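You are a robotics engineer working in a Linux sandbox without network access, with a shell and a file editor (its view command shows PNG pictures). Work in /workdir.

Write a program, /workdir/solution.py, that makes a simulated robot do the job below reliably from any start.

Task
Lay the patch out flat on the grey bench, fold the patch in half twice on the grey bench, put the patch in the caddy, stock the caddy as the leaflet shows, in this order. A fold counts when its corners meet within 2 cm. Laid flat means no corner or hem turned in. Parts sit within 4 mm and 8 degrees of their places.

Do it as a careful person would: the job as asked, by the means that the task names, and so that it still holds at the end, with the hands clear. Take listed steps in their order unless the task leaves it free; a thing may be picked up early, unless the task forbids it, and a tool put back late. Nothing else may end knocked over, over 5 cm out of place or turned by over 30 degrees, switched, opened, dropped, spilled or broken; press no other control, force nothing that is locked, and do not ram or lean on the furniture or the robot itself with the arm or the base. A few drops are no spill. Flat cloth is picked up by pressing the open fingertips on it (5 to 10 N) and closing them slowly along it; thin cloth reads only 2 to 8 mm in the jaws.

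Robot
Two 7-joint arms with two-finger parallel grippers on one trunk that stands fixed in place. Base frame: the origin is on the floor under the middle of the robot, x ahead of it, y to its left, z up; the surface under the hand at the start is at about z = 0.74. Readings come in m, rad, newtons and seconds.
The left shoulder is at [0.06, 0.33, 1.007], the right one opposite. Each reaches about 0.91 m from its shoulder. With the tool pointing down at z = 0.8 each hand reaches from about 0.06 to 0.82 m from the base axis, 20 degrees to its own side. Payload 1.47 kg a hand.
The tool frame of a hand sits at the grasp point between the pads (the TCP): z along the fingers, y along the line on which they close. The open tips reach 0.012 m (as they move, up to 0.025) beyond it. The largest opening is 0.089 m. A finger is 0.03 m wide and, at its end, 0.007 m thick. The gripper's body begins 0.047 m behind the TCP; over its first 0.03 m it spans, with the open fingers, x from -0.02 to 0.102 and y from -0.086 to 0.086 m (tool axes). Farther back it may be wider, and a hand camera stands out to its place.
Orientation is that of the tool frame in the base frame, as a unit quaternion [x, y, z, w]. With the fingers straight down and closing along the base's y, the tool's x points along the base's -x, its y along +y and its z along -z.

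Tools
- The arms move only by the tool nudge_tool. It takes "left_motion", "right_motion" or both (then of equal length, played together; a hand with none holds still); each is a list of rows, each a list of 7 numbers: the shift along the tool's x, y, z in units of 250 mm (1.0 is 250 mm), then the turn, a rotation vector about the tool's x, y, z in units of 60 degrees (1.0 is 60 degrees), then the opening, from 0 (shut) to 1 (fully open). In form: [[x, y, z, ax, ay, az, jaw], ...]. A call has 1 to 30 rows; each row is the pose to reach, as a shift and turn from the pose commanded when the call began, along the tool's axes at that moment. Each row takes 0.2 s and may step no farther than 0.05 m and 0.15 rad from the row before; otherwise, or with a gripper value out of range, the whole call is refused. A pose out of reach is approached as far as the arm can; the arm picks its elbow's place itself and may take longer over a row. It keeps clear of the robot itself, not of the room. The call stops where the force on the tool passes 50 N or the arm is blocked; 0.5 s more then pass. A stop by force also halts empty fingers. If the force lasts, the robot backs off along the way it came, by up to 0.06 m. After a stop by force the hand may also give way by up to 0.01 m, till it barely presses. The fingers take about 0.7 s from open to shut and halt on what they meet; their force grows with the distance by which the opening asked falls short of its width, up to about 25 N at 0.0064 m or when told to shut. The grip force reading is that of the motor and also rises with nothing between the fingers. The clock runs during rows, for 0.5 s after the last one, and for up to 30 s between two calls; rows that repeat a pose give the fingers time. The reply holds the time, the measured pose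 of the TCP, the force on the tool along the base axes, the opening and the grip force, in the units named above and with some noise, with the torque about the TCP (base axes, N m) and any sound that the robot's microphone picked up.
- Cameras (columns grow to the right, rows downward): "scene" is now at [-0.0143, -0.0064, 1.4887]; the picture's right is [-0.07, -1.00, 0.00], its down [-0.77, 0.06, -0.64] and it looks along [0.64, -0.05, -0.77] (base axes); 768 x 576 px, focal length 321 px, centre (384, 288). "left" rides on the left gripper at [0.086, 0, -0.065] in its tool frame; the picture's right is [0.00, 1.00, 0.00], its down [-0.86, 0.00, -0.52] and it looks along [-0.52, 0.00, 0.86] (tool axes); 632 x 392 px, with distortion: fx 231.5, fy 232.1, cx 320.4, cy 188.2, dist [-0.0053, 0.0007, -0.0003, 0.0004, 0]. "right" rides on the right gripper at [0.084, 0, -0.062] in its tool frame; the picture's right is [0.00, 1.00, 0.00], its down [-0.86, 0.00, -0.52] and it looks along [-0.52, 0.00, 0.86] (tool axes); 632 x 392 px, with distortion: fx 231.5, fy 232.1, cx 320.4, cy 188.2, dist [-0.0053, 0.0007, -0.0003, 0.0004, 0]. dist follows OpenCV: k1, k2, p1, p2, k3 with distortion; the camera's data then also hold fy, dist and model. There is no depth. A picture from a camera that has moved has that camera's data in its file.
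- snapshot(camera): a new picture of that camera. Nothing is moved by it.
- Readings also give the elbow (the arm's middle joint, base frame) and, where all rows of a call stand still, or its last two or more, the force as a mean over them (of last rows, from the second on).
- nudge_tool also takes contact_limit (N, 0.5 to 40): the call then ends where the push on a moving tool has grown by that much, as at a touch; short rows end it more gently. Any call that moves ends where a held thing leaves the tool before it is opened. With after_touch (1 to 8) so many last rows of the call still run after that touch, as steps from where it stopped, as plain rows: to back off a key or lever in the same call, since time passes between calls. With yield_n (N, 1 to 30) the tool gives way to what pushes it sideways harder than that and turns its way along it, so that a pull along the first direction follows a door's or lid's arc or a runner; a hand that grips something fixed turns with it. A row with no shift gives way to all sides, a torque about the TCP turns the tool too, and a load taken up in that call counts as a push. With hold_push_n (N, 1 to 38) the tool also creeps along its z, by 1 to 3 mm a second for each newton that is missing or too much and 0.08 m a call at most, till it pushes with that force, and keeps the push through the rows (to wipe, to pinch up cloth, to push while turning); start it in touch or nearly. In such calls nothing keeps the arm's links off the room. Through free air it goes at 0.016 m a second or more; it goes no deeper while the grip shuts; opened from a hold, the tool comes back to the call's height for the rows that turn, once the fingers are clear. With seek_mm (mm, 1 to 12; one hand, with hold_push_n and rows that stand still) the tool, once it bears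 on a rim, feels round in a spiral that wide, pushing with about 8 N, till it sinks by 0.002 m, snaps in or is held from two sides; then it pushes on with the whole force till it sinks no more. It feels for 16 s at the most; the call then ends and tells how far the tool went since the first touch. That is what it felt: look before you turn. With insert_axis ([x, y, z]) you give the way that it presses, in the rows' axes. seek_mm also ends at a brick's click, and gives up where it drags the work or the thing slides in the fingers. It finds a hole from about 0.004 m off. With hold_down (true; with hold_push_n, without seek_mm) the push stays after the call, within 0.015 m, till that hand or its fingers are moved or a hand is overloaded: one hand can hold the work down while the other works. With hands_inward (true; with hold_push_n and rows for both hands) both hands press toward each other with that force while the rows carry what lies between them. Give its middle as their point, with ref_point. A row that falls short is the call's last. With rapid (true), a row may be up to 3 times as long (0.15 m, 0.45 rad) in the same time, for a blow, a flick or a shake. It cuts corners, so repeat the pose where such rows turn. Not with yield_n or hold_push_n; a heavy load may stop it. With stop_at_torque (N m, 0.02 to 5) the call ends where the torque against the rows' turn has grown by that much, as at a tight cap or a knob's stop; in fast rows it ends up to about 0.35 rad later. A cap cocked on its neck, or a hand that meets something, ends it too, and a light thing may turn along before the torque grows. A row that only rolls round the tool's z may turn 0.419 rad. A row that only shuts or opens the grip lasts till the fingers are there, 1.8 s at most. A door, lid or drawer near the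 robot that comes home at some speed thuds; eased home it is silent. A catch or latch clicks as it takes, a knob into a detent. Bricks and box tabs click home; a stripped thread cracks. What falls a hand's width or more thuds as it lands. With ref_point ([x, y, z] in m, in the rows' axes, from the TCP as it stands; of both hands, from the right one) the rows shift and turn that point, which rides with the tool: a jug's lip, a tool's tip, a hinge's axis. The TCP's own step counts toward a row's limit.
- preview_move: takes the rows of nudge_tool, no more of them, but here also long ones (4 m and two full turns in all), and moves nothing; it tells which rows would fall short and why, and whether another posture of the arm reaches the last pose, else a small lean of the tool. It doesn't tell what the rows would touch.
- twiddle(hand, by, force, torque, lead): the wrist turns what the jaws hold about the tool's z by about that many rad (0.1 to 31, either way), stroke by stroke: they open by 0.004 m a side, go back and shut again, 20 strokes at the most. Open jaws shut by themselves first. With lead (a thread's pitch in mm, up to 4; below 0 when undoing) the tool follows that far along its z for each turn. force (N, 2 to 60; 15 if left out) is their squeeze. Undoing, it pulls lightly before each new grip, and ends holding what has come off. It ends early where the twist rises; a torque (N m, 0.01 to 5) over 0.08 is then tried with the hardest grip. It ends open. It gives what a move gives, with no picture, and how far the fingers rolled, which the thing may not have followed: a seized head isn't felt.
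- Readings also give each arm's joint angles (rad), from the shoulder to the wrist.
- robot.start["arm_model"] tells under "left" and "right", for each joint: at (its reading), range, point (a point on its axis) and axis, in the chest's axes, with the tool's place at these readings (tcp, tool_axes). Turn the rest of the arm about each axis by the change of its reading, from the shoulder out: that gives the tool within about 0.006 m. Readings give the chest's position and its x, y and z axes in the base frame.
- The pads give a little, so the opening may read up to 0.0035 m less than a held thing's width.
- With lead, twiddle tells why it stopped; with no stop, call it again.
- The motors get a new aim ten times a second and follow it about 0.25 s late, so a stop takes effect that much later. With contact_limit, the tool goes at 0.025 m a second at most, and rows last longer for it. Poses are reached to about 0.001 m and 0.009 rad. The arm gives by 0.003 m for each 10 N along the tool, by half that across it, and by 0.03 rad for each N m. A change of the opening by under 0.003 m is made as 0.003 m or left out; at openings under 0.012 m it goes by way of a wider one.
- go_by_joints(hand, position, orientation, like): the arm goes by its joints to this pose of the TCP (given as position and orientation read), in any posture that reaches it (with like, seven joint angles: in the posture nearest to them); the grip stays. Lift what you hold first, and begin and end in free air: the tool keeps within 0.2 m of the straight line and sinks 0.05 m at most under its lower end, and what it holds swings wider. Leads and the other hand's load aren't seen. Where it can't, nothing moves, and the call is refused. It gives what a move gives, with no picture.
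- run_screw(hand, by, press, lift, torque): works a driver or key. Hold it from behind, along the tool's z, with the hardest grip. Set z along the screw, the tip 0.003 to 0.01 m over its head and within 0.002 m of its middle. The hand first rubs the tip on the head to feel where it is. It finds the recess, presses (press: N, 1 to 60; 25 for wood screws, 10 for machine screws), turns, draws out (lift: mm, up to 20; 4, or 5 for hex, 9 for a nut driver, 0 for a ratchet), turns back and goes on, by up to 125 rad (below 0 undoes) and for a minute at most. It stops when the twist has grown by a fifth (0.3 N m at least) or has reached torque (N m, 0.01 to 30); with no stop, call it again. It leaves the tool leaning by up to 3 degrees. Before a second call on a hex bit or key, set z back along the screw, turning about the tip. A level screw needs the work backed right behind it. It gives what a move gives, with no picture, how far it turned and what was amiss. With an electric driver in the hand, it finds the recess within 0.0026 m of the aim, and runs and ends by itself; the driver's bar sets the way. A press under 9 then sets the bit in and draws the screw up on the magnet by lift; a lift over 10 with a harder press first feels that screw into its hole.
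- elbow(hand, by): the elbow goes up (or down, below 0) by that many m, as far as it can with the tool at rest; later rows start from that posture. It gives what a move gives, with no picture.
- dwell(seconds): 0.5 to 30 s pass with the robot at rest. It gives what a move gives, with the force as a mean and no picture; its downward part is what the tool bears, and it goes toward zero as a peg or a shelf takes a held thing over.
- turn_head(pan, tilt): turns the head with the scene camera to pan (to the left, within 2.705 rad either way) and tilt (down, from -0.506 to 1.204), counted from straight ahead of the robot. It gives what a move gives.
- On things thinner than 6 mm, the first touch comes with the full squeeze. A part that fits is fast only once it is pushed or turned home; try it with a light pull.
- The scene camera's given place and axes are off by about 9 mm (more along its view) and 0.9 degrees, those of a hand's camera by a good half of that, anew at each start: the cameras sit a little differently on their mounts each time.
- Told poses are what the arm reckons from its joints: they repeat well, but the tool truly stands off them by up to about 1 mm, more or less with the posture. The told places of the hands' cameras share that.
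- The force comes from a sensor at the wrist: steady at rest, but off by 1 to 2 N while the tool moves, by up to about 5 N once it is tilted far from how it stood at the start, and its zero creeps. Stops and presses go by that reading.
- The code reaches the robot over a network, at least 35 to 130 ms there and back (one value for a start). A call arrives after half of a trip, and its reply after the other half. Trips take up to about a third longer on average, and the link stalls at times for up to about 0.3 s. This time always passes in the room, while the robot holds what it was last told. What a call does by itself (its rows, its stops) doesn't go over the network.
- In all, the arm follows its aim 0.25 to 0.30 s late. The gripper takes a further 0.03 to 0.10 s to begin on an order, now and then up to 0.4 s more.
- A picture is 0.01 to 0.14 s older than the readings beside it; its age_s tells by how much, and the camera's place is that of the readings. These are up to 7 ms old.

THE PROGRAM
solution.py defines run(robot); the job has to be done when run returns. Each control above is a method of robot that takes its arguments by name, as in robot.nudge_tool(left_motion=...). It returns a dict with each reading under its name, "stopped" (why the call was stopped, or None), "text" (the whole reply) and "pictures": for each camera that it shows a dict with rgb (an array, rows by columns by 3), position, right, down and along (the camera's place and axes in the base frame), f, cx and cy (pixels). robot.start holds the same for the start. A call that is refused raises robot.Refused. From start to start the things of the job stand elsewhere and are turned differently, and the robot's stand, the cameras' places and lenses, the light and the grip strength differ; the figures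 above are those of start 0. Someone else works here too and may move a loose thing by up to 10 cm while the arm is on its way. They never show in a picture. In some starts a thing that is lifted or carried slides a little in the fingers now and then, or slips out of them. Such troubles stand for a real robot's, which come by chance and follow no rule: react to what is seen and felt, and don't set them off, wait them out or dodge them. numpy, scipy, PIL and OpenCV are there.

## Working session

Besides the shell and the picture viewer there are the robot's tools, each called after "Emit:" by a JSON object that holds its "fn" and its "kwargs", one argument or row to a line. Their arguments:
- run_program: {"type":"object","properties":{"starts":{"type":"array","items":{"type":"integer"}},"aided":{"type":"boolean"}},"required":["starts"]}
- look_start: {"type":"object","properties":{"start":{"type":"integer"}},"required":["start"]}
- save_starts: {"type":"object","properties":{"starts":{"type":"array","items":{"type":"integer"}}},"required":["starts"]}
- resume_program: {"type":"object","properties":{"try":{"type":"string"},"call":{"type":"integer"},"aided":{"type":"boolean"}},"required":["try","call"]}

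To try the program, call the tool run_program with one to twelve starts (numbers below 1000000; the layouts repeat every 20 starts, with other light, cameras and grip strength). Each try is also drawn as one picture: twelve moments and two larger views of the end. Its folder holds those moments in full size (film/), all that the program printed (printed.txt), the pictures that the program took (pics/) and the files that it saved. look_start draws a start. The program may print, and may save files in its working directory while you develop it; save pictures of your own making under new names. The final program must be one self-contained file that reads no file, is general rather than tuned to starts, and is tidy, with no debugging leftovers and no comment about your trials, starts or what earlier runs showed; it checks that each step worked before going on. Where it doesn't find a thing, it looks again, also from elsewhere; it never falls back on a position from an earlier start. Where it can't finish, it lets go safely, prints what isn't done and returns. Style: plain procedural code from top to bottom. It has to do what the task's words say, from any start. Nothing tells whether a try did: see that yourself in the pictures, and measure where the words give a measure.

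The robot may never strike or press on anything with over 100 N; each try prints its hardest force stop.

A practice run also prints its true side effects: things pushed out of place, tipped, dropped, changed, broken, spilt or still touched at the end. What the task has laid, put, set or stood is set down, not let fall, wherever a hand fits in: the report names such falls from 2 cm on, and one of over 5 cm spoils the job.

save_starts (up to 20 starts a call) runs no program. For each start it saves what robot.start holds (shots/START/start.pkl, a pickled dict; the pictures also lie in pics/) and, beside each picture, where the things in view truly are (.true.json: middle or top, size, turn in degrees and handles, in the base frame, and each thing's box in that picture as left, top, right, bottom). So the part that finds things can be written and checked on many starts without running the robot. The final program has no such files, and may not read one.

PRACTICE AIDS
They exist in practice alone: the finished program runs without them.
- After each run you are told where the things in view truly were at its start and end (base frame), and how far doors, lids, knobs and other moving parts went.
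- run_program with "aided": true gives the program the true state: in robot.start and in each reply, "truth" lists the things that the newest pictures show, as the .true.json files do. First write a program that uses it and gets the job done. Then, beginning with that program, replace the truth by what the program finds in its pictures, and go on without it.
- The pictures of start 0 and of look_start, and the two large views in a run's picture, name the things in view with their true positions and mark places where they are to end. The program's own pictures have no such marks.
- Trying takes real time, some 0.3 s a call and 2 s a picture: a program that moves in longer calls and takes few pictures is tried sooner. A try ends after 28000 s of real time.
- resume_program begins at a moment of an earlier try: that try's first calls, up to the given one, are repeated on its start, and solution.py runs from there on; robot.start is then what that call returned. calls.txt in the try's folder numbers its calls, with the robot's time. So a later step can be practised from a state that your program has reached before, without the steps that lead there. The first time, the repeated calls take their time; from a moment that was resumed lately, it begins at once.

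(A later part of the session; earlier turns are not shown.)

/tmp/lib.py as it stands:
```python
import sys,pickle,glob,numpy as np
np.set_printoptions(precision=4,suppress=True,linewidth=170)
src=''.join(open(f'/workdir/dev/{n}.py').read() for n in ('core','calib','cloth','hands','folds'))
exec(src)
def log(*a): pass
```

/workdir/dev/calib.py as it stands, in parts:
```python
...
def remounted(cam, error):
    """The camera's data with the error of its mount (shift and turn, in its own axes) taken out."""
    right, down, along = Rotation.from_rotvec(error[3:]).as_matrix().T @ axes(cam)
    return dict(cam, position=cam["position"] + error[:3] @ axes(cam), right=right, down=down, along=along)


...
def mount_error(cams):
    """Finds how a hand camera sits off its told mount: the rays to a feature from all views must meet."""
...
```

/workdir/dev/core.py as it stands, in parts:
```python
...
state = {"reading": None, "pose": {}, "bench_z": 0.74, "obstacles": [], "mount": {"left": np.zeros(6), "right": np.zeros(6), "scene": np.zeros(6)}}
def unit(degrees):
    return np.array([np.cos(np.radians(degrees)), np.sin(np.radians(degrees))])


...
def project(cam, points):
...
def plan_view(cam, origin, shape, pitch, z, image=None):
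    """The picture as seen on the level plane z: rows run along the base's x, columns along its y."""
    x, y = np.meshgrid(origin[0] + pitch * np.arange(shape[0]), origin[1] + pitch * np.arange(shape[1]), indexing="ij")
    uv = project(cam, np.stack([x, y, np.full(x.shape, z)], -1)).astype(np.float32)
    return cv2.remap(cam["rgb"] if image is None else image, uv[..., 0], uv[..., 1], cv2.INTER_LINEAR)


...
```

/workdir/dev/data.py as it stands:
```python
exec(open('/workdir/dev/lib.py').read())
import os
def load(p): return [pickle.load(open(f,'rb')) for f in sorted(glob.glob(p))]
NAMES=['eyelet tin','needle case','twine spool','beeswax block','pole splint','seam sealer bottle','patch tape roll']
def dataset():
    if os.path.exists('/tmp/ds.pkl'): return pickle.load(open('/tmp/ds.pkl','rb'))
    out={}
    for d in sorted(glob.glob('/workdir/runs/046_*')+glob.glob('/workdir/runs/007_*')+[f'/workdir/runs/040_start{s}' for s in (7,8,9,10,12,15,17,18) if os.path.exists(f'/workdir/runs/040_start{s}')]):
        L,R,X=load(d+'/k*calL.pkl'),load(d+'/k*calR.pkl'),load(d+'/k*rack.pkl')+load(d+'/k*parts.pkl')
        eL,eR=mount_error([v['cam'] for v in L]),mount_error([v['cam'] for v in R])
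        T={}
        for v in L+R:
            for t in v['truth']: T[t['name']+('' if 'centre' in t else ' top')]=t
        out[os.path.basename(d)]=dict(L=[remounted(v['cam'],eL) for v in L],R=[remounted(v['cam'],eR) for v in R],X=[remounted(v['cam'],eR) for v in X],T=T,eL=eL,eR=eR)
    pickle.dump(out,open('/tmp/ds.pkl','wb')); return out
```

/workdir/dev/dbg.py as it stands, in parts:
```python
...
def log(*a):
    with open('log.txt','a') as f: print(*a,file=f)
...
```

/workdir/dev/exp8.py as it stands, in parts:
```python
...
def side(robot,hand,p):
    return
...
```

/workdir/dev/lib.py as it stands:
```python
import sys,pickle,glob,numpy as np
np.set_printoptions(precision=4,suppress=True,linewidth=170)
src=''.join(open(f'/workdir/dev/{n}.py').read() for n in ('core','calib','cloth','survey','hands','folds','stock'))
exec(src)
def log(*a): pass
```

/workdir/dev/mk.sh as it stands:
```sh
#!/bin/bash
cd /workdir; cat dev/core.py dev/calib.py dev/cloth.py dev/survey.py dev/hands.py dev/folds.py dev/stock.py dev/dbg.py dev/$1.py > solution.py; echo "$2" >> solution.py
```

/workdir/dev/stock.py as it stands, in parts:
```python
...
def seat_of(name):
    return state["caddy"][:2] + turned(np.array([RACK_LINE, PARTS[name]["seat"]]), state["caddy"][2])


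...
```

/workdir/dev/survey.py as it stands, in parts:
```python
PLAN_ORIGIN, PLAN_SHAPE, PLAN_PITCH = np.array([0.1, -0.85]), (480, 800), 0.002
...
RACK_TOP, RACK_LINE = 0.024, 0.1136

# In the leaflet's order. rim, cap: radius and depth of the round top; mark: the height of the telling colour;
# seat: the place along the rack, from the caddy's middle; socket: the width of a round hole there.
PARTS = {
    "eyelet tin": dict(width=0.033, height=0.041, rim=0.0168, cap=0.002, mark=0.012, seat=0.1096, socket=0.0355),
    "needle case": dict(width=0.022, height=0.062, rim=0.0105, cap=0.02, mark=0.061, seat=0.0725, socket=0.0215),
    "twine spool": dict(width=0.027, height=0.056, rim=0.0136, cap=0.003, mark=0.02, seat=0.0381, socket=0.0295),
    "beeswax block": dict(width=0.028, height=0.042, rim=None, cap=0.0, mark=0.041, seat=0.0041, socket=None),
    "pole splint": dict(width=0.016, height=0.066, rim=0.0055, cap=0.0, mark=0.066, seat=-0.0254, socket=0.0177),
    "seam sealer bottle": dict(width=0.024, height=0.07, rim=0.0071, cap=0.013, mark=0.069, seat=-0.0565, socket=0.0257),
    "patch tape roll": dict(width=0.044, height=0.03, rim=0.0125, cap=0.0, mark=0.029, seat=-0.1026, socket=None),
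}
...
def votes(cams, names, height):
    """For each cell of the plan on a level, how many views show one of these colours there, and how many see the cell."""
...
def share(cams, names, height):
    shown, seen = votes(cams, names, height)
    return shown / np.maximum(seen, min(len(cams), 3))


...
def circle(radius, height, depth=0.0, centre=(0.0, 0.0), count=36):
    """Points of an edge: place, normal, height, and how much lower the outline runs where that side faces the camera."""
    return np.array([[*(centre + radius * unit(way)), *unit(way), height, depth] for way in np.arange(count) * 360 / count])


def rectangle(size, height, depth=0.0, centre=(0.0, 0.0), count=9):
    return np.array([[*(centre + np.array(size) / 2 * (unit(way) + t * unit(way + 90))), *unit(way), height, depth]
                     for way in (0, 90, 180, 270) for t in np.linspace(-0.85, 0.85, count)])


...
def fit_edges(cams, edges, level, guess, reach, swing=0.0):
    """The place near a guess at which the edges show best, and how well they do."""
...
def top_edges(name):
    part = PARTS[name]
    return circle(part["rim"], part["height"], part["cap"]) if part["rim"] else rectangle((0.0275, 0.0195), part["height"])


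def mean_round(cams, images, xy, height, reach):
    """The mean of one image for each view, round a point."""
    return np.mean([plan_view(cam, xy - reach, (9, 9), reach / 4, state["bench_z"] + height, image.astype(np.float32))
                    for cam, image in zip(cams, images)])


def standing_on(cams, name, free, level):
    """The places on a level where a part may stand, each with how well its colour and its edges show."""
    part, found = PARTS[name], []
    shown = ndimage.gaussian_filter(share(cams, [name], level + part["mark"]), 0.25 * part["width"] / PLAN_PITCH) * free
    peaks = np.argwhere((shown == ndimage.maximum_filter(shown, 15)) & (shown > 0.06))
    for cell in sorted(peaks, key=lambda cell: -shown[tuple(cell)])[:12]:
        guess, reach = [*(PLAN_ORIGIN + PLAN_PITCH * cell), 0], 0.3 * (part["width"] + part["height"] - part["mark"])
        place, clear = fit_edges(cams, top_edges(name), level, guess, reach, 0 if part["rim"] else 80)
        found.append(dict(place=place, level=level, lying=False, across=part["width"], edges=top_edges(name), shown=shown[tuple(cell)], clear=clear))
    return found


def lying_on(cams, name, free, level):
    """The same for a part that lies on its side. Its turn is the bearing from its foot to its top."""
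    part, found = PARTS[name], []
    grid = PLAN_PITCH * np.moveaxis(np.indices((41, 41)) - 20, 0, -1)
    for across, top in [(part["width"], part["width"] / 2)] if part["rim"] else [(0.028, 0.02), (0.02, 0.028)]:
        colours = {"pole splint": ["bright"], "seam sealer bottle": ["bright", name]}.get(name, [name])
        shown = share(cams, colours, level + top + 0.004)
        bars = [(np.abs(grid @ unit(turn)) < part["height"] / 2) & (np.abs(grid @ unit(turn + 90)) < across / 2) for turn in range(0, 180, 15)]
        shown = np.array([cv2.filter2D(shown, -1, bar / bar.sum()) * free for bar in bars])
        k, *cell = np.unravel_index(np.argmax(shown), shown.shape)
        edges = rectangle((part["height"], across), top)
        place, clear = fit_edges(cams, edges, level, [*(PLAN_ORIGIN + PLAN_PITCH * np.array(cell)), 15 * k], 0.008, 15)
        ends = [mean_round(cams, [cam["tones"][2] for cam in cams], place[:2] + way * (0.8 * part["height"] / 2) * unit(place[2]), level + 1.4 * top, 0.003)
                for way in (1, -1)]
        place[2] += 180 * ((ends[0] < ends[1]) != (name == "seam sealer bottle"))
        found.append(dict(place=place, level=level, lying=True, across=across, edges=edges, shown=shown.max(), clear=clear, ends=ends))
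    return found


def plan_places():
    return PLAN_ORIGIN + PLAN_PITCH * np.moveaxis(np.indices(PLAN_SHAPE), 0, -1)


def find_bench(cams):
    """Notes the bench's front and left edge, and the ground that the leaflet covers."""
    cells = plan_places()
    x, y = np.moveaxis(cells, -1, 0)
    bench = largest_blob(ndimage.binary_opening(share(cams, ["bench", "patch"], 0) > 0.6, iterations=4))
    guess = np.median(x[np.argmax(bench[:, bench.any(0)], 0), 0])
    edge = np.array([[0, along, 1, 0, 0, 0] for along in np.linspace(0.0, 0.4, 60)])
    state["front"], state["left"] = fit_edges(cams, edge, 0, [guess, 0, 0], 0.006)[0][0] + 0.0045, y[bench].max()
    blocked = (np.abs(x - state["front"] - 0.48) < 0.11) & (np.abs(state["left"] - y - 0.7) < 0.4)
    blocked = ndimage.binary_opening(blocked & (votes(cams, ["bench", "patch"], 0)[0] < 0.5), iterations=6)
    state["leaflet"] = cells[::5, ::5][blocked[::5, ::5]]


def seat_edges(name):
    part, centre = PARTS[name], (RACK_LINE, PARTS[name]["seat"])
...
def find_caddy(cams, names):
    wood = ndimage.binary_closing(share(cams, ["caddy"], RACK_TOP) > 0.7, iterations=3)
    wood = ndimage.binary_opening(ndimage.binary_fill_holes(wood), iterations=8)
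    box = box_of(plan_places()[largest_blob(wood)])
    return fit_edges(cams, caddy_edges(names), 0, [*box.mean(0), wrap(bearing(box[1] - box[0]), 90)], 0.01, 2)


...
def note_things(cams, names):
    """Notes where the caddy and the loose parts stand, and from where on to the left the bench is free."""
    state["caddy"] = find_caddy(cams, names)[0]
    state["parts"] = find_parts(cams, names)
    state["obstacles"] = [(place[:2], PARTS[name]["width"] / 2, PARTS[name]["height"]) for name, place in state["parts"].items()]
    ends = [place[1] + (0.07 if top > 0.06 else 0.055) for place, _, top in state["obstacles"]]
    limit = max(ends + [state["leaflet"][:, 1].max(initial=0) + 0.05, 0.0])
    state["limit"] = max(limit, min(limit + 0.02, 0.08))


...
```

View /tmp/m.png

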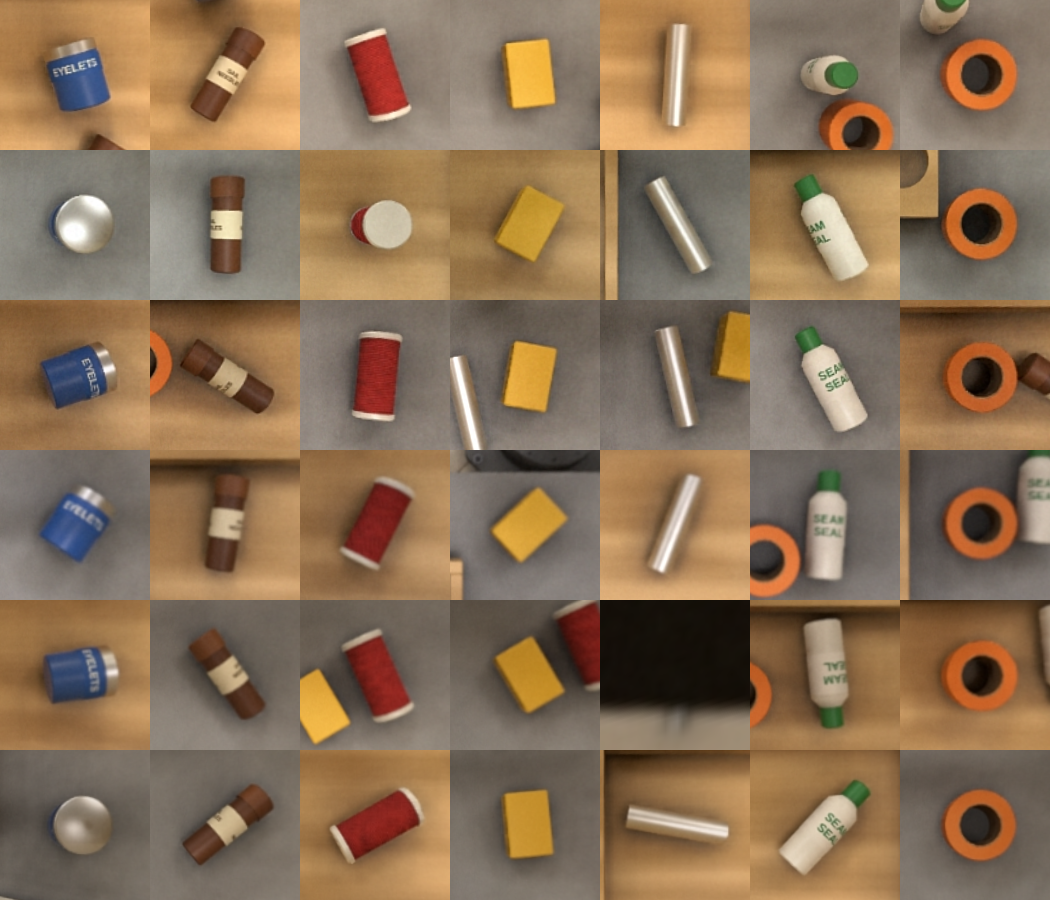

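```bash
cd /workdir/dev; python3 - <<'E'
s=open('survey.py').read()
a=s.index('def mean_round'); b=s.index('def plan_places')
new='''def mean_round(cams, images, xy, height, reach):
    """The mean of one image for each view, round a point."""
    return np.mean([plan_view(cam, xy - reach, (9, 9), reach / 4, state["bench_z"] + height, image.astype(np.float32))
                    for cam, image in zip(cams, images)])


def standing_on(cams, name, free, level):
    """The places on a level where a part may stand, each with how well its colour and its edges show."""
    part, found = PARTS[name], []
    shown = ndimage.gaussian_filter(share(cams, [name], level + part["mark"]), 0.25 * part["width"] / PLAN_PITCH) * free
    peaks = np.argwhere((shown == ndimage.maximum_filter(shown, 15)) & (shown > 0.06))
    for cell in sorted(peaks, key=lambda cell: -shown[tuple(cell)])[:12]:
        guess, reach = [*(PLAN_ORIGIN + PLAN_PITCH * cell), 0], 0.3 * (part["width"] + part["height"] - part["mark"])
        place, clear = fit_edges(cams, top_edges(name), level, guess, reach, 0 if part["rim"] else 80)
        found.append(dict(place=place, level=level, lying=False, across=part["width"], edges=top_edges(name), shown=shown[tuple(cell)], clear=clear))
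    return found


def lying_on(cams, name, free, level):
    """The same for a part that lies on its side. Its turn is the bearing from its foot to its top."""
    part, found = PARTS[name], []
    grid = PLAN_PITCH * np.moveaxis(np.indices((41, 41)) - 20, 0, -1)
    for across, top in [(part["width"], part["width"] / 2)] if part["rim"] else [(0.028, 0.02), (0.02, 0.028)]:
        colours = {"pole splint": ["bright"], "seam sealer bottle": ["bright", name]}.get(name, [name])
        shown = share(cams, colours, level + top + 0.004)
        bars = [(np.abs(grid @ unit(turn)) < part["height"] / 2) & (np.abs(grid @ unit(turn + 90)) < across / 2) for turn in range(0, 180, 15)]
        shown = np.array([cv2.filter2D(shown, -1, bar / bar.sum()) * free for bar in bars])
        for _ in range(3):
            k, row, column = np.unravel_index(np.argmax(shown), shown.shape)
            edges = rectangle((part["height"], across), top)
            place, clear = fit_edges(cams, edges, level, [*(PLAN_ORIGIN + PLAN_PITCH * np.array([row, column])), 15 * k], 0.008, 15)
            ends = [mean_round(cams, [cam["tones"][2] for cam in cams], place[:2] + way * 0.4 * part["height"] * unit(place[2]), level + 1.4 * top, 0.003)
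                    for way in (1, -1)]
            place[2] += 180 * ((ends[0] < ends[1]) != (name == "seam sealer bottle"))
            found.append(dict(place=place, level=level, lying=True, across=across, edges=edges, shown=shown.max(), clear=clear))
            shown[:, max(row - 12, 0):row + 13, max(column - 12, 0):column + 13] = 0
    return found


def footprint(name, found):
    """Points along the middle of a part, on the plan."""
    half = max(PARTS[name]["height"] - found["across"] / 2, 0) / 2 if found["lying"] else 0.0
    return found["place"][:2] + np.outer(np.unique([-half, 0, half]), unit(found["place"][2]))


def likeliest(found, least):
    return max((f for f in found if f["clear"] > least and f["shown"] > 0.1), key=lambda f: min(f["shown"], 0.5) * f["clear"] ** 3, default=None)


def find_parts(cams, names):
    """Finds the loose parts: first those that stand plainly on the bench, then those that fell over or into the caddy."""
    cells, parts = plan_places(), {}
    ahead, aside = np.moveaxis(cells - [state["front"], state["left"]], -1, 0)
    along, across = ((cells - state["caddy"][:2]) @ unit(state["caddy"][2] + way) for way in (0, 90))
    caddy = (np.abs(along) < 0.152) & (np.abs(across) < 0.135)
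    free = (ahead > 0) & (ahead < 0.52) & (aside < 0) & (aside > -1.24)
    for name in set(PARTS) - set(names):
        free &= np.linalg.norm(cells - seat_of(name), axis=2) > PARTS[name]["width"] / 2 + 0.007
    for fallen in (False, True):
        for name in sorted(set(names) - set(parts), key=lambda name: (name == "pole splint", name == "needle case", name)):
            if fallen:
                best = likeliest([found for search in (standing_on, lying_on) for level in (0, 0.006, 0.015, RACK_TOP)
                                  for found in search(cams, name, free & (caddy == (level > 0)), level)], 0.4)
            else:
                best = likeliest([found for found in standing_on(cams, name, free & ~caddy, 0) if found["shown"] > 0.3], 0.55)
            if best:
                parts[name] = best
                for point in footprint(name, best):
                    free &= np.linalg.norm(cells - point, axis=2) > best["across"] / 2 + 0.007
    return parts


'''
s=s[:a]+new+s[b:]
s=s.replace('''    state["obstacles"] = [(place[:2], PARTS[name]["width"] / 2, PARTS[name]["height"]) for name, place in state["parts"].items()]
''','''    state["obstacles"] = [(found["place"][:2], PARTS[name]["width"] / 2, PARTS[name]["height"]) for name, found in state["parts"].items()]
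''')
open('survey.py','w').write(s)
E
cat > /tmp/t.py <<'E'
exec(open('/workdir/dev/data.py').read())
import time
if sys.argv[1]=='lost': cases=[(f'/workdir/runs/050_start{s}','lost') for s in (120,122,125,129,131,136)]
else: cases=[(d,'calR') for d in sorted(glob.glob('/workdir/runs/04[89]_*')+glob.glob('/workdir/runs/050_*'))]
for d,lab in cases:
    L=load(d+f'/k*{lab}.pkl'); T={}
    for v in L+(load(d+'/k*near.pkl') if lab=='lost' else []):
        for t in v['truth'] or []:
            if 'centre' in t: T[t['name']]=t
            elif t['name']=='grey bench': state['front']=t['top'][0]-.355; state['left']=t['top'][1]+.62
    cams=[v['cam'] for v in L]
    if lab=='calR':
        e=mount_error(cams); cams=[remounted(c,e) for c in cams]
        c2=[v['cam'] for v in load(d+'/k*calL.pkl')]; e=mount_error(c2); cams+=[remounted(c,e) for c in c2]
    t0=time.time()
    state['caddy'],cl=find_caddy(cams,NAMES)
    P=find_parts(cams,NAMES)
    print(d[-12:],'caddy',np.round(1000*(state['caddy'][:2]-T['caddy']['centre'][:2]),1),round(cl,2),'%.0fs'%(time.time()-t0),end='\n' if lab=='lost' else ' ')
    for n in NAMES:
        f=P.get(n)
        if lab=='lost': print('  %-6s tilt %3d z%.3f'%(n[:6],T[n]['tilt'],T[n]['foot_top_z'][0]),'%s L%2d e%3.0f s%.2f c%.2f t%.0f'%('LY' if f['lying'] else 'st',1000*f['level'],1000*np.linalg.norm(f['place'][:2]-T[n]['centre'][:2]),f['shown'],f['clear'],f['place'][2]) if f else None)
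        else: print('| %s%.0f %.2f %.2f'%('LY' if f['lying'] else '',1000*np.linalg.norm(f['place'][:2]-T[n]['centre'][:2]),f['shown'],f['clear']) if f else '| None',end='')
    print()
E
(python3 /tmp/t.py std > /tmp/std.txt 2>&1 &) ; python3 /tmp/t.py lost
```

```text
050_start120 caddy [0.2 0.5] 0.73 16s
  eyelet tilt  90 z0.743 LY L15 e  6 s0.79 c0.56 t282
  needle tilt  89 z0.743 LY L15 e  3 s0.33 c0.55 t151
  twine  tilt  90 z0.735 LY L 0 e  2 s0.78 c0.62 t18
  beeswa tilt  90 z0.740 LY L 0 e  1 s0.87 c0.73 t7
  pole s tilt  90 z0.745 LY L 6 e  1 s0.63 c0.51 t176
  seam s tilt   0 z0.740 st L 0 e  1 s0.49 c0.71 t0
  patch  tilt 180 z0.740 st L 0 e  0 s0.38 c0.81 t0

050_start122 caddy [0.3 1.3] 0.73 15s
  eyelet tilt   0 z0.740 st L 0 e  1 s0.16 c0.70 t0
  needle tilt  89 z0.737 st L 0 e274 s0.33 c0.55 t0
  twine  tilt   0 z0.746 st L 6 e  1 s0.56 c0.80 t0
  beeswa tilt  90 z0.746 LY L 6 e  2 s0.98 c0.68 t152
  pole s tilt  90 z0.737 st L 0 e312 s0.33 c0.72 t0
  seam s tilt  90 z0.743 LY L15 e  5 s0.78 c0.60 t204
  patch  tilt 180 z0.740 st L 0 e  2 s0.65 c0.77 t0

050_start125 caddy [2.1 2. ] 0.75 19s
  eyelet tilt  90 z0.742 LY L15 e  4 s0.62 c0.56 t112
  needle tilt  89 z0.742 st L 0 e428 s0.44 c0.53 t0
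  twine  tilt  90 z0.735 LY L 0 e  2 s0.78 c0.69 t-5
  beeswa tilt  90 z0.740 LY L 0 e  1 s0.61 c0.78 t170
  pole s tilt  90 z0.738 st L 0 e279 s0.35 c0.73 t0
  seam s tilt  90 z0.737 LY L 0 e  2 s0.81 c0.61 t211
  patch  tilt 180 z0.746 st L 6 e  4 s0.71 c0.79 t0

050_start129 caddy [0.1 0.2] 0.68 17s
  eyelet tilt  90 z0.739 LY L 0 e  5 s0.87 c0.50 t51
  needle tilt  89 z0.741 LY L15 e  4 s0.42 c0.50 t174
  twine  tilt  90 z0.742 LY L15 e  5 s0.68 c0.55 t334
  beeswa tilt  90 z0.740 LY L 0 e  1 s0.90 c0.70 t313
  pole s tilt  90 z0.743 LY L 6 e  1 s0.67 c0.54 t159
  seam s tilt  90 z0.740 LY L 0 e  1 s0.85 c0.58 t179
  patch  tilt 180 z0.740 st L 0 e  1 s0.35 c0.75 t0

050_start131 caddy [-0.4  2. ] 0.66 20s
  eyelet tilt  90 z0.744 LY L15 e  2 s0.57 c0.54 t95
  needle tilt  89 z0.735 LY L 0 e  2 s0.51 c0.56 t214
  twine  tilt  90 z0.735 LY L 0 e  2 s0.70 c0.62 t204
  beeswa tilt  90 z0.740 LY L 0 e  1 s0.84 c0.73 t211
  pole s tilt  90 z0.000 LY L24 e609 s0.57 c0.60 t9
  seam s tilt  90 z0.742 LY L 6 e  2 s0.79 c0.61 t9
  patch  tilt 180 z0.746 st L 6 e  2 s0.73 c0.77 t0

050_start136 caddy [0.6 0.8] 0.72 14s
  eyelet tilt   0 z0.740 st L 0 e  1 s0.52 c0.58 t0
  needle tilt  89 z0.739 LY L 0 e  1 s0.53 c0.57 t129
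  twine  tilt  90 z0.741 LY L 6 e 10 s0.73 c0.62 t300
  beeswa tilt  90 z0.740 LY L 0 e  0 s0.75 c0.73 t185
  pole s tilt  90 z0.744 st L 0 e481 s0.32 c0.67 t0
  seam s tilt  90 z0.743 LY L15 e  3 s0.70 c0.59 t135
  patch  tilt 180 z0.740 st L 0 e  0 s0.51 c0.80 t0
```

```bash
cd /workdir/dev; cat > /tmp/t2.py <<'E'
exec(open('/workdir/dev/data.py').read())
ims=[]
for s in (122,125,131,136):
    L=load(f'/workdir/runs/050_start{s}/k*lost.pkl')
    for v in L:
        for t in v['truth'] or []:
            if t['name']=='grey bench' and 'centre' not in t: state['front']=t['top'][0]-.355; state['left']=t['top'][1]+.62
    cams=[v['cam'] for v in L]
    state['caddy'],cl=find_caddy(cams,NAMES)
    P=find_parts(cams,NAMES); row=[]
    for c in cams[3:5]:
        im=c['rgb'].copy()
        for n in ('pole splint','needle case'):
            f=P[n]; print(s,n,f['place'][:2]-[state['front'],state['left']-.62],f['lying'])
            uv=project(c,[*f['place'][:2],.74+f['level']+(.01 if f['lying'] else .06)])
            cv2.circle(im,tuple(int(x) for x in uv),12,(255,0,255) if n[0]=='p' else (0,255,0),1)
        row.append(im)
    ims.append(np.hstack(row))
cv2.imwrite('/tmp/m.png',np.vstack(ims)[...,::-1])
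E
python3 /tmp/t2.py; cat /tmp/std.txt
```

```text
122 pole splint [ 0.5067 -0.1426] False
122 needle case [ 0.4753 -0.0287] False
122 pole splint [ 0.5067 -0.1426] False
122 needle case [ 0.4753 -0.0287] False
125 pole splint [ 0.4877 -0.1586] False
125 needle case [ 0.4746 -0.0589] False
125 pole splint [ 0.4877 -0.1586] False
125 needle case [ 0.4746 -0.0589] False
131 pole splint [ 0.0972 -0.2822] True
131 needle case [0.2048 0.0695] True
131 pole splint [ 0.0972 -0.2822] True
131 needle case [0.2048 0.0695] True
136 pole splint [ 0.4721 -0.088 ] False
136 needle case [ 0.1067 -0.0909] True
136 pole splint [ 0.4721 -0.088 ] False
136 needle case [ 0.1067 -0.0909] True
048_start101 caddy [-0.9 -2.9] 0.7 4s | 2 0.44 0.63| 3 0.84 0.68| 2 0.51 0.83| 2 0.82 0.69| 2 0.61 0.83| 2 0.61 0.67| 3 0.48 0.81
048_start104 caddy [ 1.1 -1.1] 0.67 4s | 1 0.76 0.56| 1 0.88 0.70| 1 0.80 0.79| 1 0.76 0.71| 1 0.57 0.81| 1 0.53 0.71| 1 0.66 0.79
048_start113 caddy [-0.1  0.9] 0.69 8s | 1 0.24 0.52| 1 0.86 0.65| 1 0.36 0.78| 1 0.81 0.68| 1 0.54 0.80| 1 0.50 0.69| 0 0.51 0.77
048_start119 caddy [-1.4  0.2] 0.68 4s | 2 0.63 0.56| 1 0.84 0.65| 2 0.82 0.79| 2 0.67 0.67| 1 0.57 0.82| 1 0.54 0.72| 4 0.60 0.71
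049_start100 caddy [-0.3 -0.1] 0.7 4s | 1 0.36 0.69| 0 0.86 0.68| 0 0.48 0.81| 1 0.80 0.72| 1 0.58 0.82| 0 0.53 0.71| 1 0.62 0.79
049_start102 caddy [-0.4  0.5] 0.71 8s | 2 0.23 0.67| 1 0.85 0.71| 1 0.72 0.81| 1 0.77 0.71| 1 0.57 0.83| 1 0.58 0.68| 1 0.65 0.81
049_start103 caddy [-0.5 -1.2] 0.72 4s | 1 0.31 0.61| 0 0.85 0.68| 2 0.66 0.81| 1 0.82 0.72| 1 0.63 0.84| 1 0.62 0.77| 1 0.51 0.82
049_start105 caddy [0.6 0.4] 0.71 8s | 1 0.24 0.59| 1 0.84 0.65| 1 0.32 0.77| 1 0.63 0.70| 1 0.61 0.85| 1 0.56 0.73| 1 0.34 0.81
049_start106 caddy [ 0.7 -0.4] 0.69 15s | 0 0.23 0.68| 1 0.82 0.54| 1 0.28 0.81| 1 0.84 0.71| 1 0.57 0.77| 1 0.54 0.68| 2 0.50 0.79
049_start107 caddy [0.6 0.3] 0.7 4s | 1 0.47 0.58| 0 0.84 0.63| 1 0.33 0.81| 0 0.79 0.70| 1 0.56 0.82| 1 0.56 0.71| 0 0.53 0.79
049_start108 caddy [-0.1  2.1] 0.72 4s | 1 0.54 0.57| 1 0.85 0.67| 2 0.42 0.83| 1 0.80 0.71| 1 0.60 0.83| 1 0.52 0.73| 2 0.60 0.81
049_start110 caddy [-0.5  0.4] 0.74 4s | 1 0.51 0.57| 2 0.84 0.59| 1 0.46 0.83| 2 0.79 0.76| 1 0.65 0.86| 1 0.59 0.77| 1 0.43 0.83
049_start111 caddy [0.1 0.6] 0.71 7s | 1 0.25 0.65| 0 0.84 0.68| 1 0.58 0.81| 1 0.76 0.72| 1 0.54 0.82| 1 0.59 0.75| 1 0.50 0.80
049_start112 caddy [-0.5  1.3] 0.67 7s | 1 0.16 0.65| 1 0.83 0.61| 1 0.57 0.80| 1 0.74 0.69| 1 0.53 0.80| 1 0.54 0.72| 1 0.58 0.79
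049_start114 caddy [-1.2  2. ] 0.71 4s | 1 0.66 0.59| 1 0.84 0.64| 2 0.50 0.83| 1 0.79 0.70| 2 0.62 0.82| 1 0.54 0.70| 1 0.55 0.80
049_start124 caddy [0.4 0.7] 0.67 4s | 0 0.74 0.56| 0 0.84 0.68| 0 0.76 0.80| 1 0.75 0.66| 1 0.54 0.76| 1 0.49 0.65| 1 0.65 0.78
050_start120 caddy [-0.4  0.4] 0.72 3s | 2 0.34 0.68| 1 0.87 0.66| 1 0.53 0.80| 1 0.77 0.71| 1 0.61 0.83| 1 0.55 0.72| 1 0.58 0.79
050_start122 caddy [0.1 1.4] 0.72 8s | 2 0.24 0.70| 2 0.85 0.69| 1 0.74 0.80| 2 0.78 0.69| 2 0.59 0.81| 2 0.61 0.68| 1 0.65 0.79
050_start125 caddy [1.6 1.5] 0.68 5s | 1 0.32 0.57| 1 0.84 0.66| 1 0.33 0.79| 0 0.72 0.73| 1 0.59 0.81| 1 0.58 0.75| 1 0.50 0.81
050_start129 caddy [ 0.  -0.2] 0.68 8s | 1 0.58 0.53| 1 0.83 0.59| 1 0.43 0.79| 0 0.80 0.67| 1 0.50 0.77| 1 0.49 0.66| 1 0.55 0.77
050_start131 caddy [-0.6  1.8] 0.65 8s | 1 0.26 0.65| 0 0.80 0.62| 1 0.57 0.79| 1 0.76 0.69| 1 0.53 0.80| 2 0.57 0.71| 2 0.48 0.78
050_start136 caddy [0.4 0.8] 0.71 8s | 1 0.49 0.54| 0 0.83 0.56| 0 0.53 0.77| 0 0.76 0.69| 0 0.55 0.80| 0 0.54 0.67| 1 0.57 0.78
```

View /tmp/m.png

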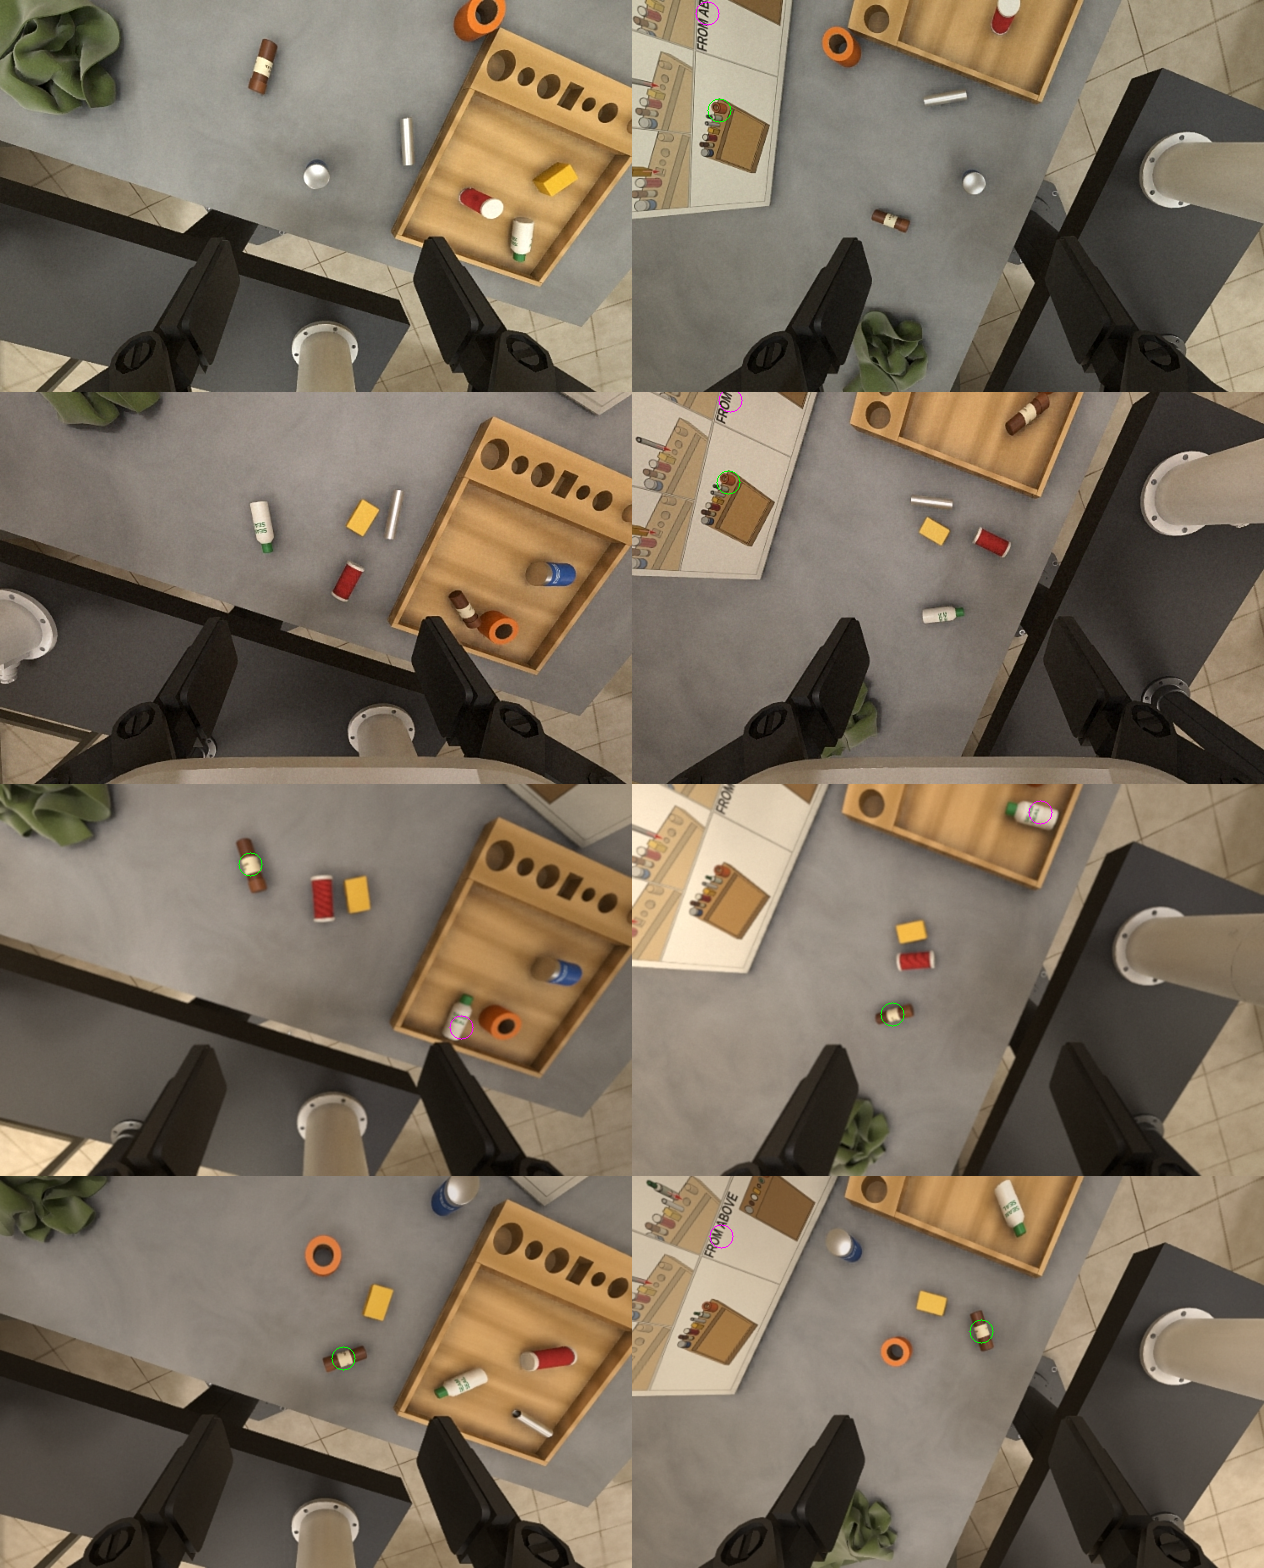

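```bash
cd /workdir/dev; python3 - <<'E'
s=open('survey.py').read()
s=s.replace('''    blocked = ndimage.binary_opening(blocked & (votes(cams, ["bench", "patch"], 0)[0] < 0.5), iterations=6)
    state["leaflet"] = cells[::5, ::5][blocked[::5, ::5]]
''','''    blocked = ndimage.binary_opening(blocked & (votes(cams, ["bench", "patch"], 0)[0] < 0.5), iterations=6)
    state["leaflet"] = cells[::5, ::5][blocked[::5, ::5]]
    state["ground"] = (x > state["front"]) & (x < state["front"] + 0.52) & (np.abs(state["left"] - y - 0.62) < 0.62)
    state["ground"] &= ~ndimage.binary_opening(blocked, iterations=14)
''')
s=s.replace('''    ahead, aside = np.moveaxis(cells - [state["front"], state["left"]], -1, 0)
''','')
s=s.replace('''    free = (ahead > 0) & (ahead < 0.52) & (aside < 0) & (aside > -1.24)
''','''    free = state["ground"].copy()
''')
s=s.replace('''[found for found in standing_on(cams, name, free & ~caddy, 0) if found["shown"] > 0.3], 0.55)''','''standing_on(cams, name, free & ~caddy, 0), 0.55)''')
s=s.replace('''free &= np.linalg.norm(cells - point, axis=2) > best["across"] / 2 + 0.007''','''free &= np.linalg.norm(cells - point, axis=2) > best["across"] / 2 + 0.007''')
open('survey.py','w').write(s)
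E
cat > /tmp/t.py <<'E'
exec(open('/workdir/dev/data.py').read())
import time
if sys.argv[1]=='lost': cases=[(f'/workdir/runs/050_start{s}','lost') for s in (120,122,125,129,131,136)]
else: cases=[(d,'calR') for d in sorted(glob.glob('/workdir/runs/04[689]_*')+glob.glob('/workdir/runs/050_*'))]
for d,lab in cases:
    L=load(d+f'/k*{lab}.pkl'); T={}
    for v in L+(load(d+'/k*near.pkl') if lab=='lost' else []):
        for t in v['truth'] or []:
            if 'centre' in t: T[t['name']]=t
    cams=[v['cam'] for v in load(d+'/k*calR.pkl')]
    e=mount_error(cams); cams=[remounted(c,e) for c in cams]
    c2=[v['cam'] for v in load(d+'/k*calL.pkl')]; e=mount_error(c2); cams+=[remounted(c,e) for c in c2]
    find_bench(cams)
    if lab=='lost': cams=[v['cam'] for v in L]
    t0=time.time()
    state['caddy'],cl=find_caddy(cams,NAMES)
    P=find_parts(cams,NAMES)
    print(d[-12:],'caddy',np.round(1000*(state['caddy'][:2]-T['caddy']['centre'][:2]),1),round(cl,2),'%.0fs'%(time.time()-t0),end='\n' if lab=='lost' else ' ')
    for n in NAMES:
        f=P.get(n)
        if lab=='lost': print('  %-6s tilt %3d z%.3f'%(n[:6],T[n]['tilt'],T[n]['foot_top_z'][0]),'%s L%2d e%3.0f s%.2f c%.2f t%.0f'%('LY' if f['lying'] else 'st',1000*f['level'],1000*np.linalg.norm(f['place'][:2]-T[n]['centre'][:2]),f['shown'],f['clear'],f['place'][2]) if f else None)
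        else: print('| %s%.0f %.2f %.2f'%('LY' if f['lying'] else '',1000*np.linalg.norm(f['place'][:2]-T[n]['centre'][:2]),f['shown'],f['clear']) if f else '| None',end='')
    print()
E
(python3 /tmp/t.py std > /tmp/std.txt 2>&1 &) ; python3 /tmp/t.py lost
```

```text
050_start120 caddy [0.2 0.5] 0.73 18s
  eyelet tilt  90 z0.743 LY L15 e  6 s0.79 c0.56 t282
  needle tilt  89 z0.743 LY L15 e  3 s0.33 c0.55 t151
  twine  tilt  90 z0.735 LY L 0 e  2 s0.78 c0.62 t18
  beeswa tilt  90 z0.740 LY L 0 e  1 s0.87 c0.73 t7
  pole s tilt  90 z0.745 LY L 6 e  1 s0.63 c0.51 t176
  seam s tilt   0 z0.740 st L 0 e  1 s0.49 c0.71 t0
  patch  tilt 180 z0.740 st L 0 e  0 s0.38 c0.81 t0

050_start122 caddy [0.3 1.3] 0.73 13s
  eyelet tilt   0 z0.740 st L 0 e  1 s0.16 c0.70 t0
  needle tilt  89 z0.737 st L 0 e274 s0.33 c0.55 t0
  twine  tilt   0 z0.746 st L 6 e  1 s0.56 c0.80 t0
  beeswa tilt  90 z0.746 LY L 6 e  2 s0.98 c0.68 t152
  pole s tilt  90 z0.737 st L 0 e312 s0.33 c0.72 t0
  seam s tilt  90 z0.743 LY L15 e  5 s0.78 c0.60 t204
  patch  tilt 180 z0.740 st L 0 e  2 s0.65 c0.77 t0

050_start125 caddy [2.1 2. ] 0.75 19s
  eyelet tilt  90 z0.742 LY L15 e  4 s0.62 c0.56 t112
  needle tilt  89 z0.742 st L 0 e428 s0.44 c0.53 t0
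  twine  tilt  90 z0.735 LY L 0 e  2 s0.78 c0.69 t-5
  beeswa tilt  90 z0.740 LY L 0 e  1 s0.61 c0.78 t170
  pole s tilt  90 z0.738 st L 0 e279 s0.35 c0.73 t0
  seam s tilt  90 z0.737 LY L 0 e  2 s0.81 c0.61 t211
  patch  tilt 180 z0.746 st L 6 e  4 s0.71 c0.79 t0

050_start129 caddy [0.1 0.2] 0.68 18s
  eyelet tilt  90 z0.739 LY L 0 e  5 s0.87 c0.50 t51
  needle tilt  89 z0.741 LY L15 e  4 s0.42 c0.50 t174
  twine  tilt  90 z0.742 LY L15 e  5 s0.68 c0.55 t334
  beeswa tilt  90 z0.740 LY L 0 e  1 s0.90 c0.70 t313
  pole s tilt  90 z0.743 LY L 6 e  1 s0.67 c0.54 t159
  seam s tilt  90 z0.740 LY L 0 e  1 s0.85 c0.58 t179
  patch  tilt 180 z0.740 st L 0 e  1 s0.35 c0.75 t0

050_start131 caddy [-0.4  2. ] 0.66 19s
  eyelet tilt  90 z0.744 LY L15 e  2 s0.57 c0.54 t95
  needle tilt  89 z0.735 LY L 0 e  2 s0.51 c0.56 t214
  twine  tilt  90 z0.735 LY L 0 e  2 s0.70 c0.62 t204
  beeswa tilt  90 z0.740 LY L 0 e  1 s0.84 c0.73 t211
  pole s tilt  90 z0.000 st L 0 e950 s0.21 c0.62 t0
  seam s tilt  90 z0.742 LY L 6 e  2 s0.79 c0.61 t9
  patch  tilt 180 z0.746 st L 6 e  2 s0.73 c0.77 t0

050_start136 caddy [0.6 0.8] 0.72 15s
  eyelet tilt   0 z0.740 st L 0 e  1 s0.52 c0.58 t0
  needle tilt  89 z0.739 LY L 0 e  1 s0.53 c0.57 t129
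  twine  tilt  90 z0.741 LY L 6 e 10 s0.73 c0.62 t300
  beeswa tilt  90 z0.740 LY L 0 e  0 s0.75 c0.73 t185
  pole s tilt  90 z0.744 st L 0 e481 s0.32 c0.67 t0
  seam s tilt  90 z0.743 LY L15 e  3 s0.70 c0.59 t135
  patch  tilt 180 z0.740 st L 0 e  0 s0.51 c0.80 t0
```

```bash
cd /workdir/dev; python3 - <<'E'
s=open('survey.py').read()
s=s.replace('''    state["ground"] = (x > state["front"]) & (x < state["front"] + 0.52) & (np.abs(state["left"] - y - 0.62) < 0.62)
    state["ground"] &= ~ndimage.binary_opening(blocked, iterations=14)
''','')
s=s.replace('''    free = state["ground"].copy()
''','''    ahead, aside = np.moveaxis(cells - [state["front"], state["left"]], -1, 0)
    free = (ahead > 0) & (ahead < 0.52) & (aside < 0) & (aside > -1.24)
''')
for n,v in (("eyelet tin",.08),("needle case",.55),("twine spool",.1),("beeswax block",.25),("pole splint",.4),("seam sealer bottle",.2),("patch tape roll",.15)):
    i=s.index('    "%s": dict(width'%n); j=s.index(', seat=',i)
    s=s[:j]+', least=%s'%v+s[j:]
s=s.replace('''mark: the height of the telling colour;
# seat: the place along the rack''','''mark: the height of the telling colour; least:
# the share of the views that must show it; seat: the place along the rack''')
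s=s.replace('''& (shown > 0.06))''','''& (shown > part["least"]))''')
s=s.replace('''if f["clear"] > least and f["shown"] > 0.1)''','''if f["clear"] > least)''')
s=s.replace('''        for _ in range(3):
            k, row''','''        for _ in range(3):
            if shown.max() < 0.2:
                break
            k, row''')
open('survey.py','w').write(s)
E
cat /tmp/std.txt | cut -c1-160 | grep -c . ; pkill -f "t.py std"; sed -i 's/    if lab==.lost.: cams=.*/    cams=[v["cam"] for v in L] if lab=="lost" else cams[:6]/' /tmp/t.py
(python3 /tmp/t.py std > /tmp/std.txt 2>&1 &) ; python3 /tmp/t.py lost | grep "needle\|pole"
```

```text
0
  needle tilt  89 z0.743 LY L15 e  3 s0.33 c0.55 t151
  pole s tilt  90 z0.745 LY L 6 e  1 s0.63 c0.51 t176
  needle tilt  89 z0.737 LY L 0 e  2 s0.57 c0.59 t177
  pole s tilt  90 z0.737 LY L 0 e  1 s0.72 c0.53 t207
  needle tilt  89 z0.742 LY L 6 e  2 s0.40 c0.51 t237
  pole s tilt  90 z0.738 LY L 0 e235 s0.73 c0.49 t91
  needle tilt  89 z0.741 LY L15 e  4 s0.42 c0.50 t174
  pole s tilt  90 z0.743 LY L 6 e  1 s0.67 c0.54 t159
  needle tilt  89 z0.735 LY L 0 e  2 s0.51 c0.56 t214
  pole s tilt  90 z0.000 LY L24 e609 s0.57 c0.60 t9
  needle tilt  89 z0.739 LY L 0 e  1 s0.53 c0.57 t129
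  pole s tilt  90 z0.744 LY L15 e  2 s0.62 c0.62 t79
```

```bash
cd /workdir/runs; python3 - <<'E'
import glob,re,collections,numpy as np
D=collections.defaultdict(list)
for f in glob.glob('04[89]_*/log.txt')+glob.glob('050_*/log.txt'):
    for l in open(f):
        m=re.match(r'PICK (\w+ \w+).*?\] ([0-9.]+) ',l)
        if m: D[m.group(1)].append(float(m.group(2)))
        m=re.match(r'(CADDY|SOCKET|SEAT).*?\] ([0-9.]+)',l)
        if m: D[m.group(1)].append(float(m.group(2)))
for k,v in D.items(): print(k,len(v),np.sort(v)[:6],np.median(v))
E
cat /tmp/std.txt; ls 049_start100 | tr '\n' ' '; grep -h "CADDY\|SOCKET\|DONE" 049_start100/log.txt | cut -c1-150 | head -8
```

```text
eyelet tin 46 [0.4  0.47 0.47 0.48 0.49 0.49] 0.57
CADDY 112 [0.14 0.22 0.26 0.37 0.38 0.38] 0.635
SOCKET 93 [0.66 0.66 0.67 0.67 0.68 0.68] 0.73
needle case 44 [0.43 0.46 0.47 0.48 0.49 0.52] 0.64
twine spool 44 [0.54 0.56 0.62 0.63 0.66 0.67] 0.73
beeswax block 44 [0.5  0.5  0.52 0.54 0.56 0.57] 0.65
pole splint 44 [0.73 0.75 0.76 0.77 0.77 0.78] 0.81
seam sealer 44 [0.51 0.53 0.54 0.55 0.57 0.58] 0.71
patch tape 44 [0.6  0.62 0.63 0.64 0.65 0.69] 0.74
calls.txt film film.png k001_calL.pkl k002_calL.pkl k003_calL.pkl k004_calL.pkl k005_calL.pkl k006_calL.pkl k007_calR.pkl k008_calR.pkl k009_calR.pkl k010_calR.pkl k011_calR.pkl k012_calR.pkl k013_pick.pkl k014_pick.pkl k015_pick.pkl k016_pick.pkl k017_seat.pkl k018_done.pkl k019_pick.pkl k020_pick.pkl k021_seat.pkl k022_done.pkl k023_pick.pkl k024_pick.pkl k025_seat.pkl k026_done.pkl k027_pick.pkl k028_pick.pkl k029_seat.pkl k030_done.pkl k031_pick.pkl k032_pick.pkl k033_seat.pkl k034_done.pkl k035_pick.pkl k036_pick.pkl k037_seat.pkl k038_done.pkl k039_pick.pkl k040_pick.pkl k041_seat.pkl k042_done.pkl k043_lost.pkl k044_lost.pkl k045_lost.pkl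 k046_lost.pkl k047_lost.pkl k048_lost.pkl log.txt pics printed.txt solution.py CADDY [ 0.5245 -0.3794  0.0218] 0.55 0.0337
SOCKET [ 0.5247 -0.38    0.0218] 0.69
DONE eyelet tin True [-0.0013 -0.0012] 0.5 {'name': 'eyelet tin', 'centre': [0.638, -0.272, 0.766], 'size': [0.033, 0.033, 0.041], 'yaw': 153.0, 'tilt
CADDY [ 0.5242 -0.3803  0.1432] 0.69 0.022
SOCKET [ 0.5243 -0.3809  0.1432] 0.71
DONE needle case True [-0.0002 -0.0004] 0.59 {'name': 'needle case', 'centre': [0.638, -0.309, 0.777], 'size': [0.022, 0.022, 0.062], 'yaw': 172.0, 't
CADDY [ 0.524  -0.38    0.2355] 0.71 0.0272
SOCKET [ 0.5244 -0.3806  0.2355] 0.71
```

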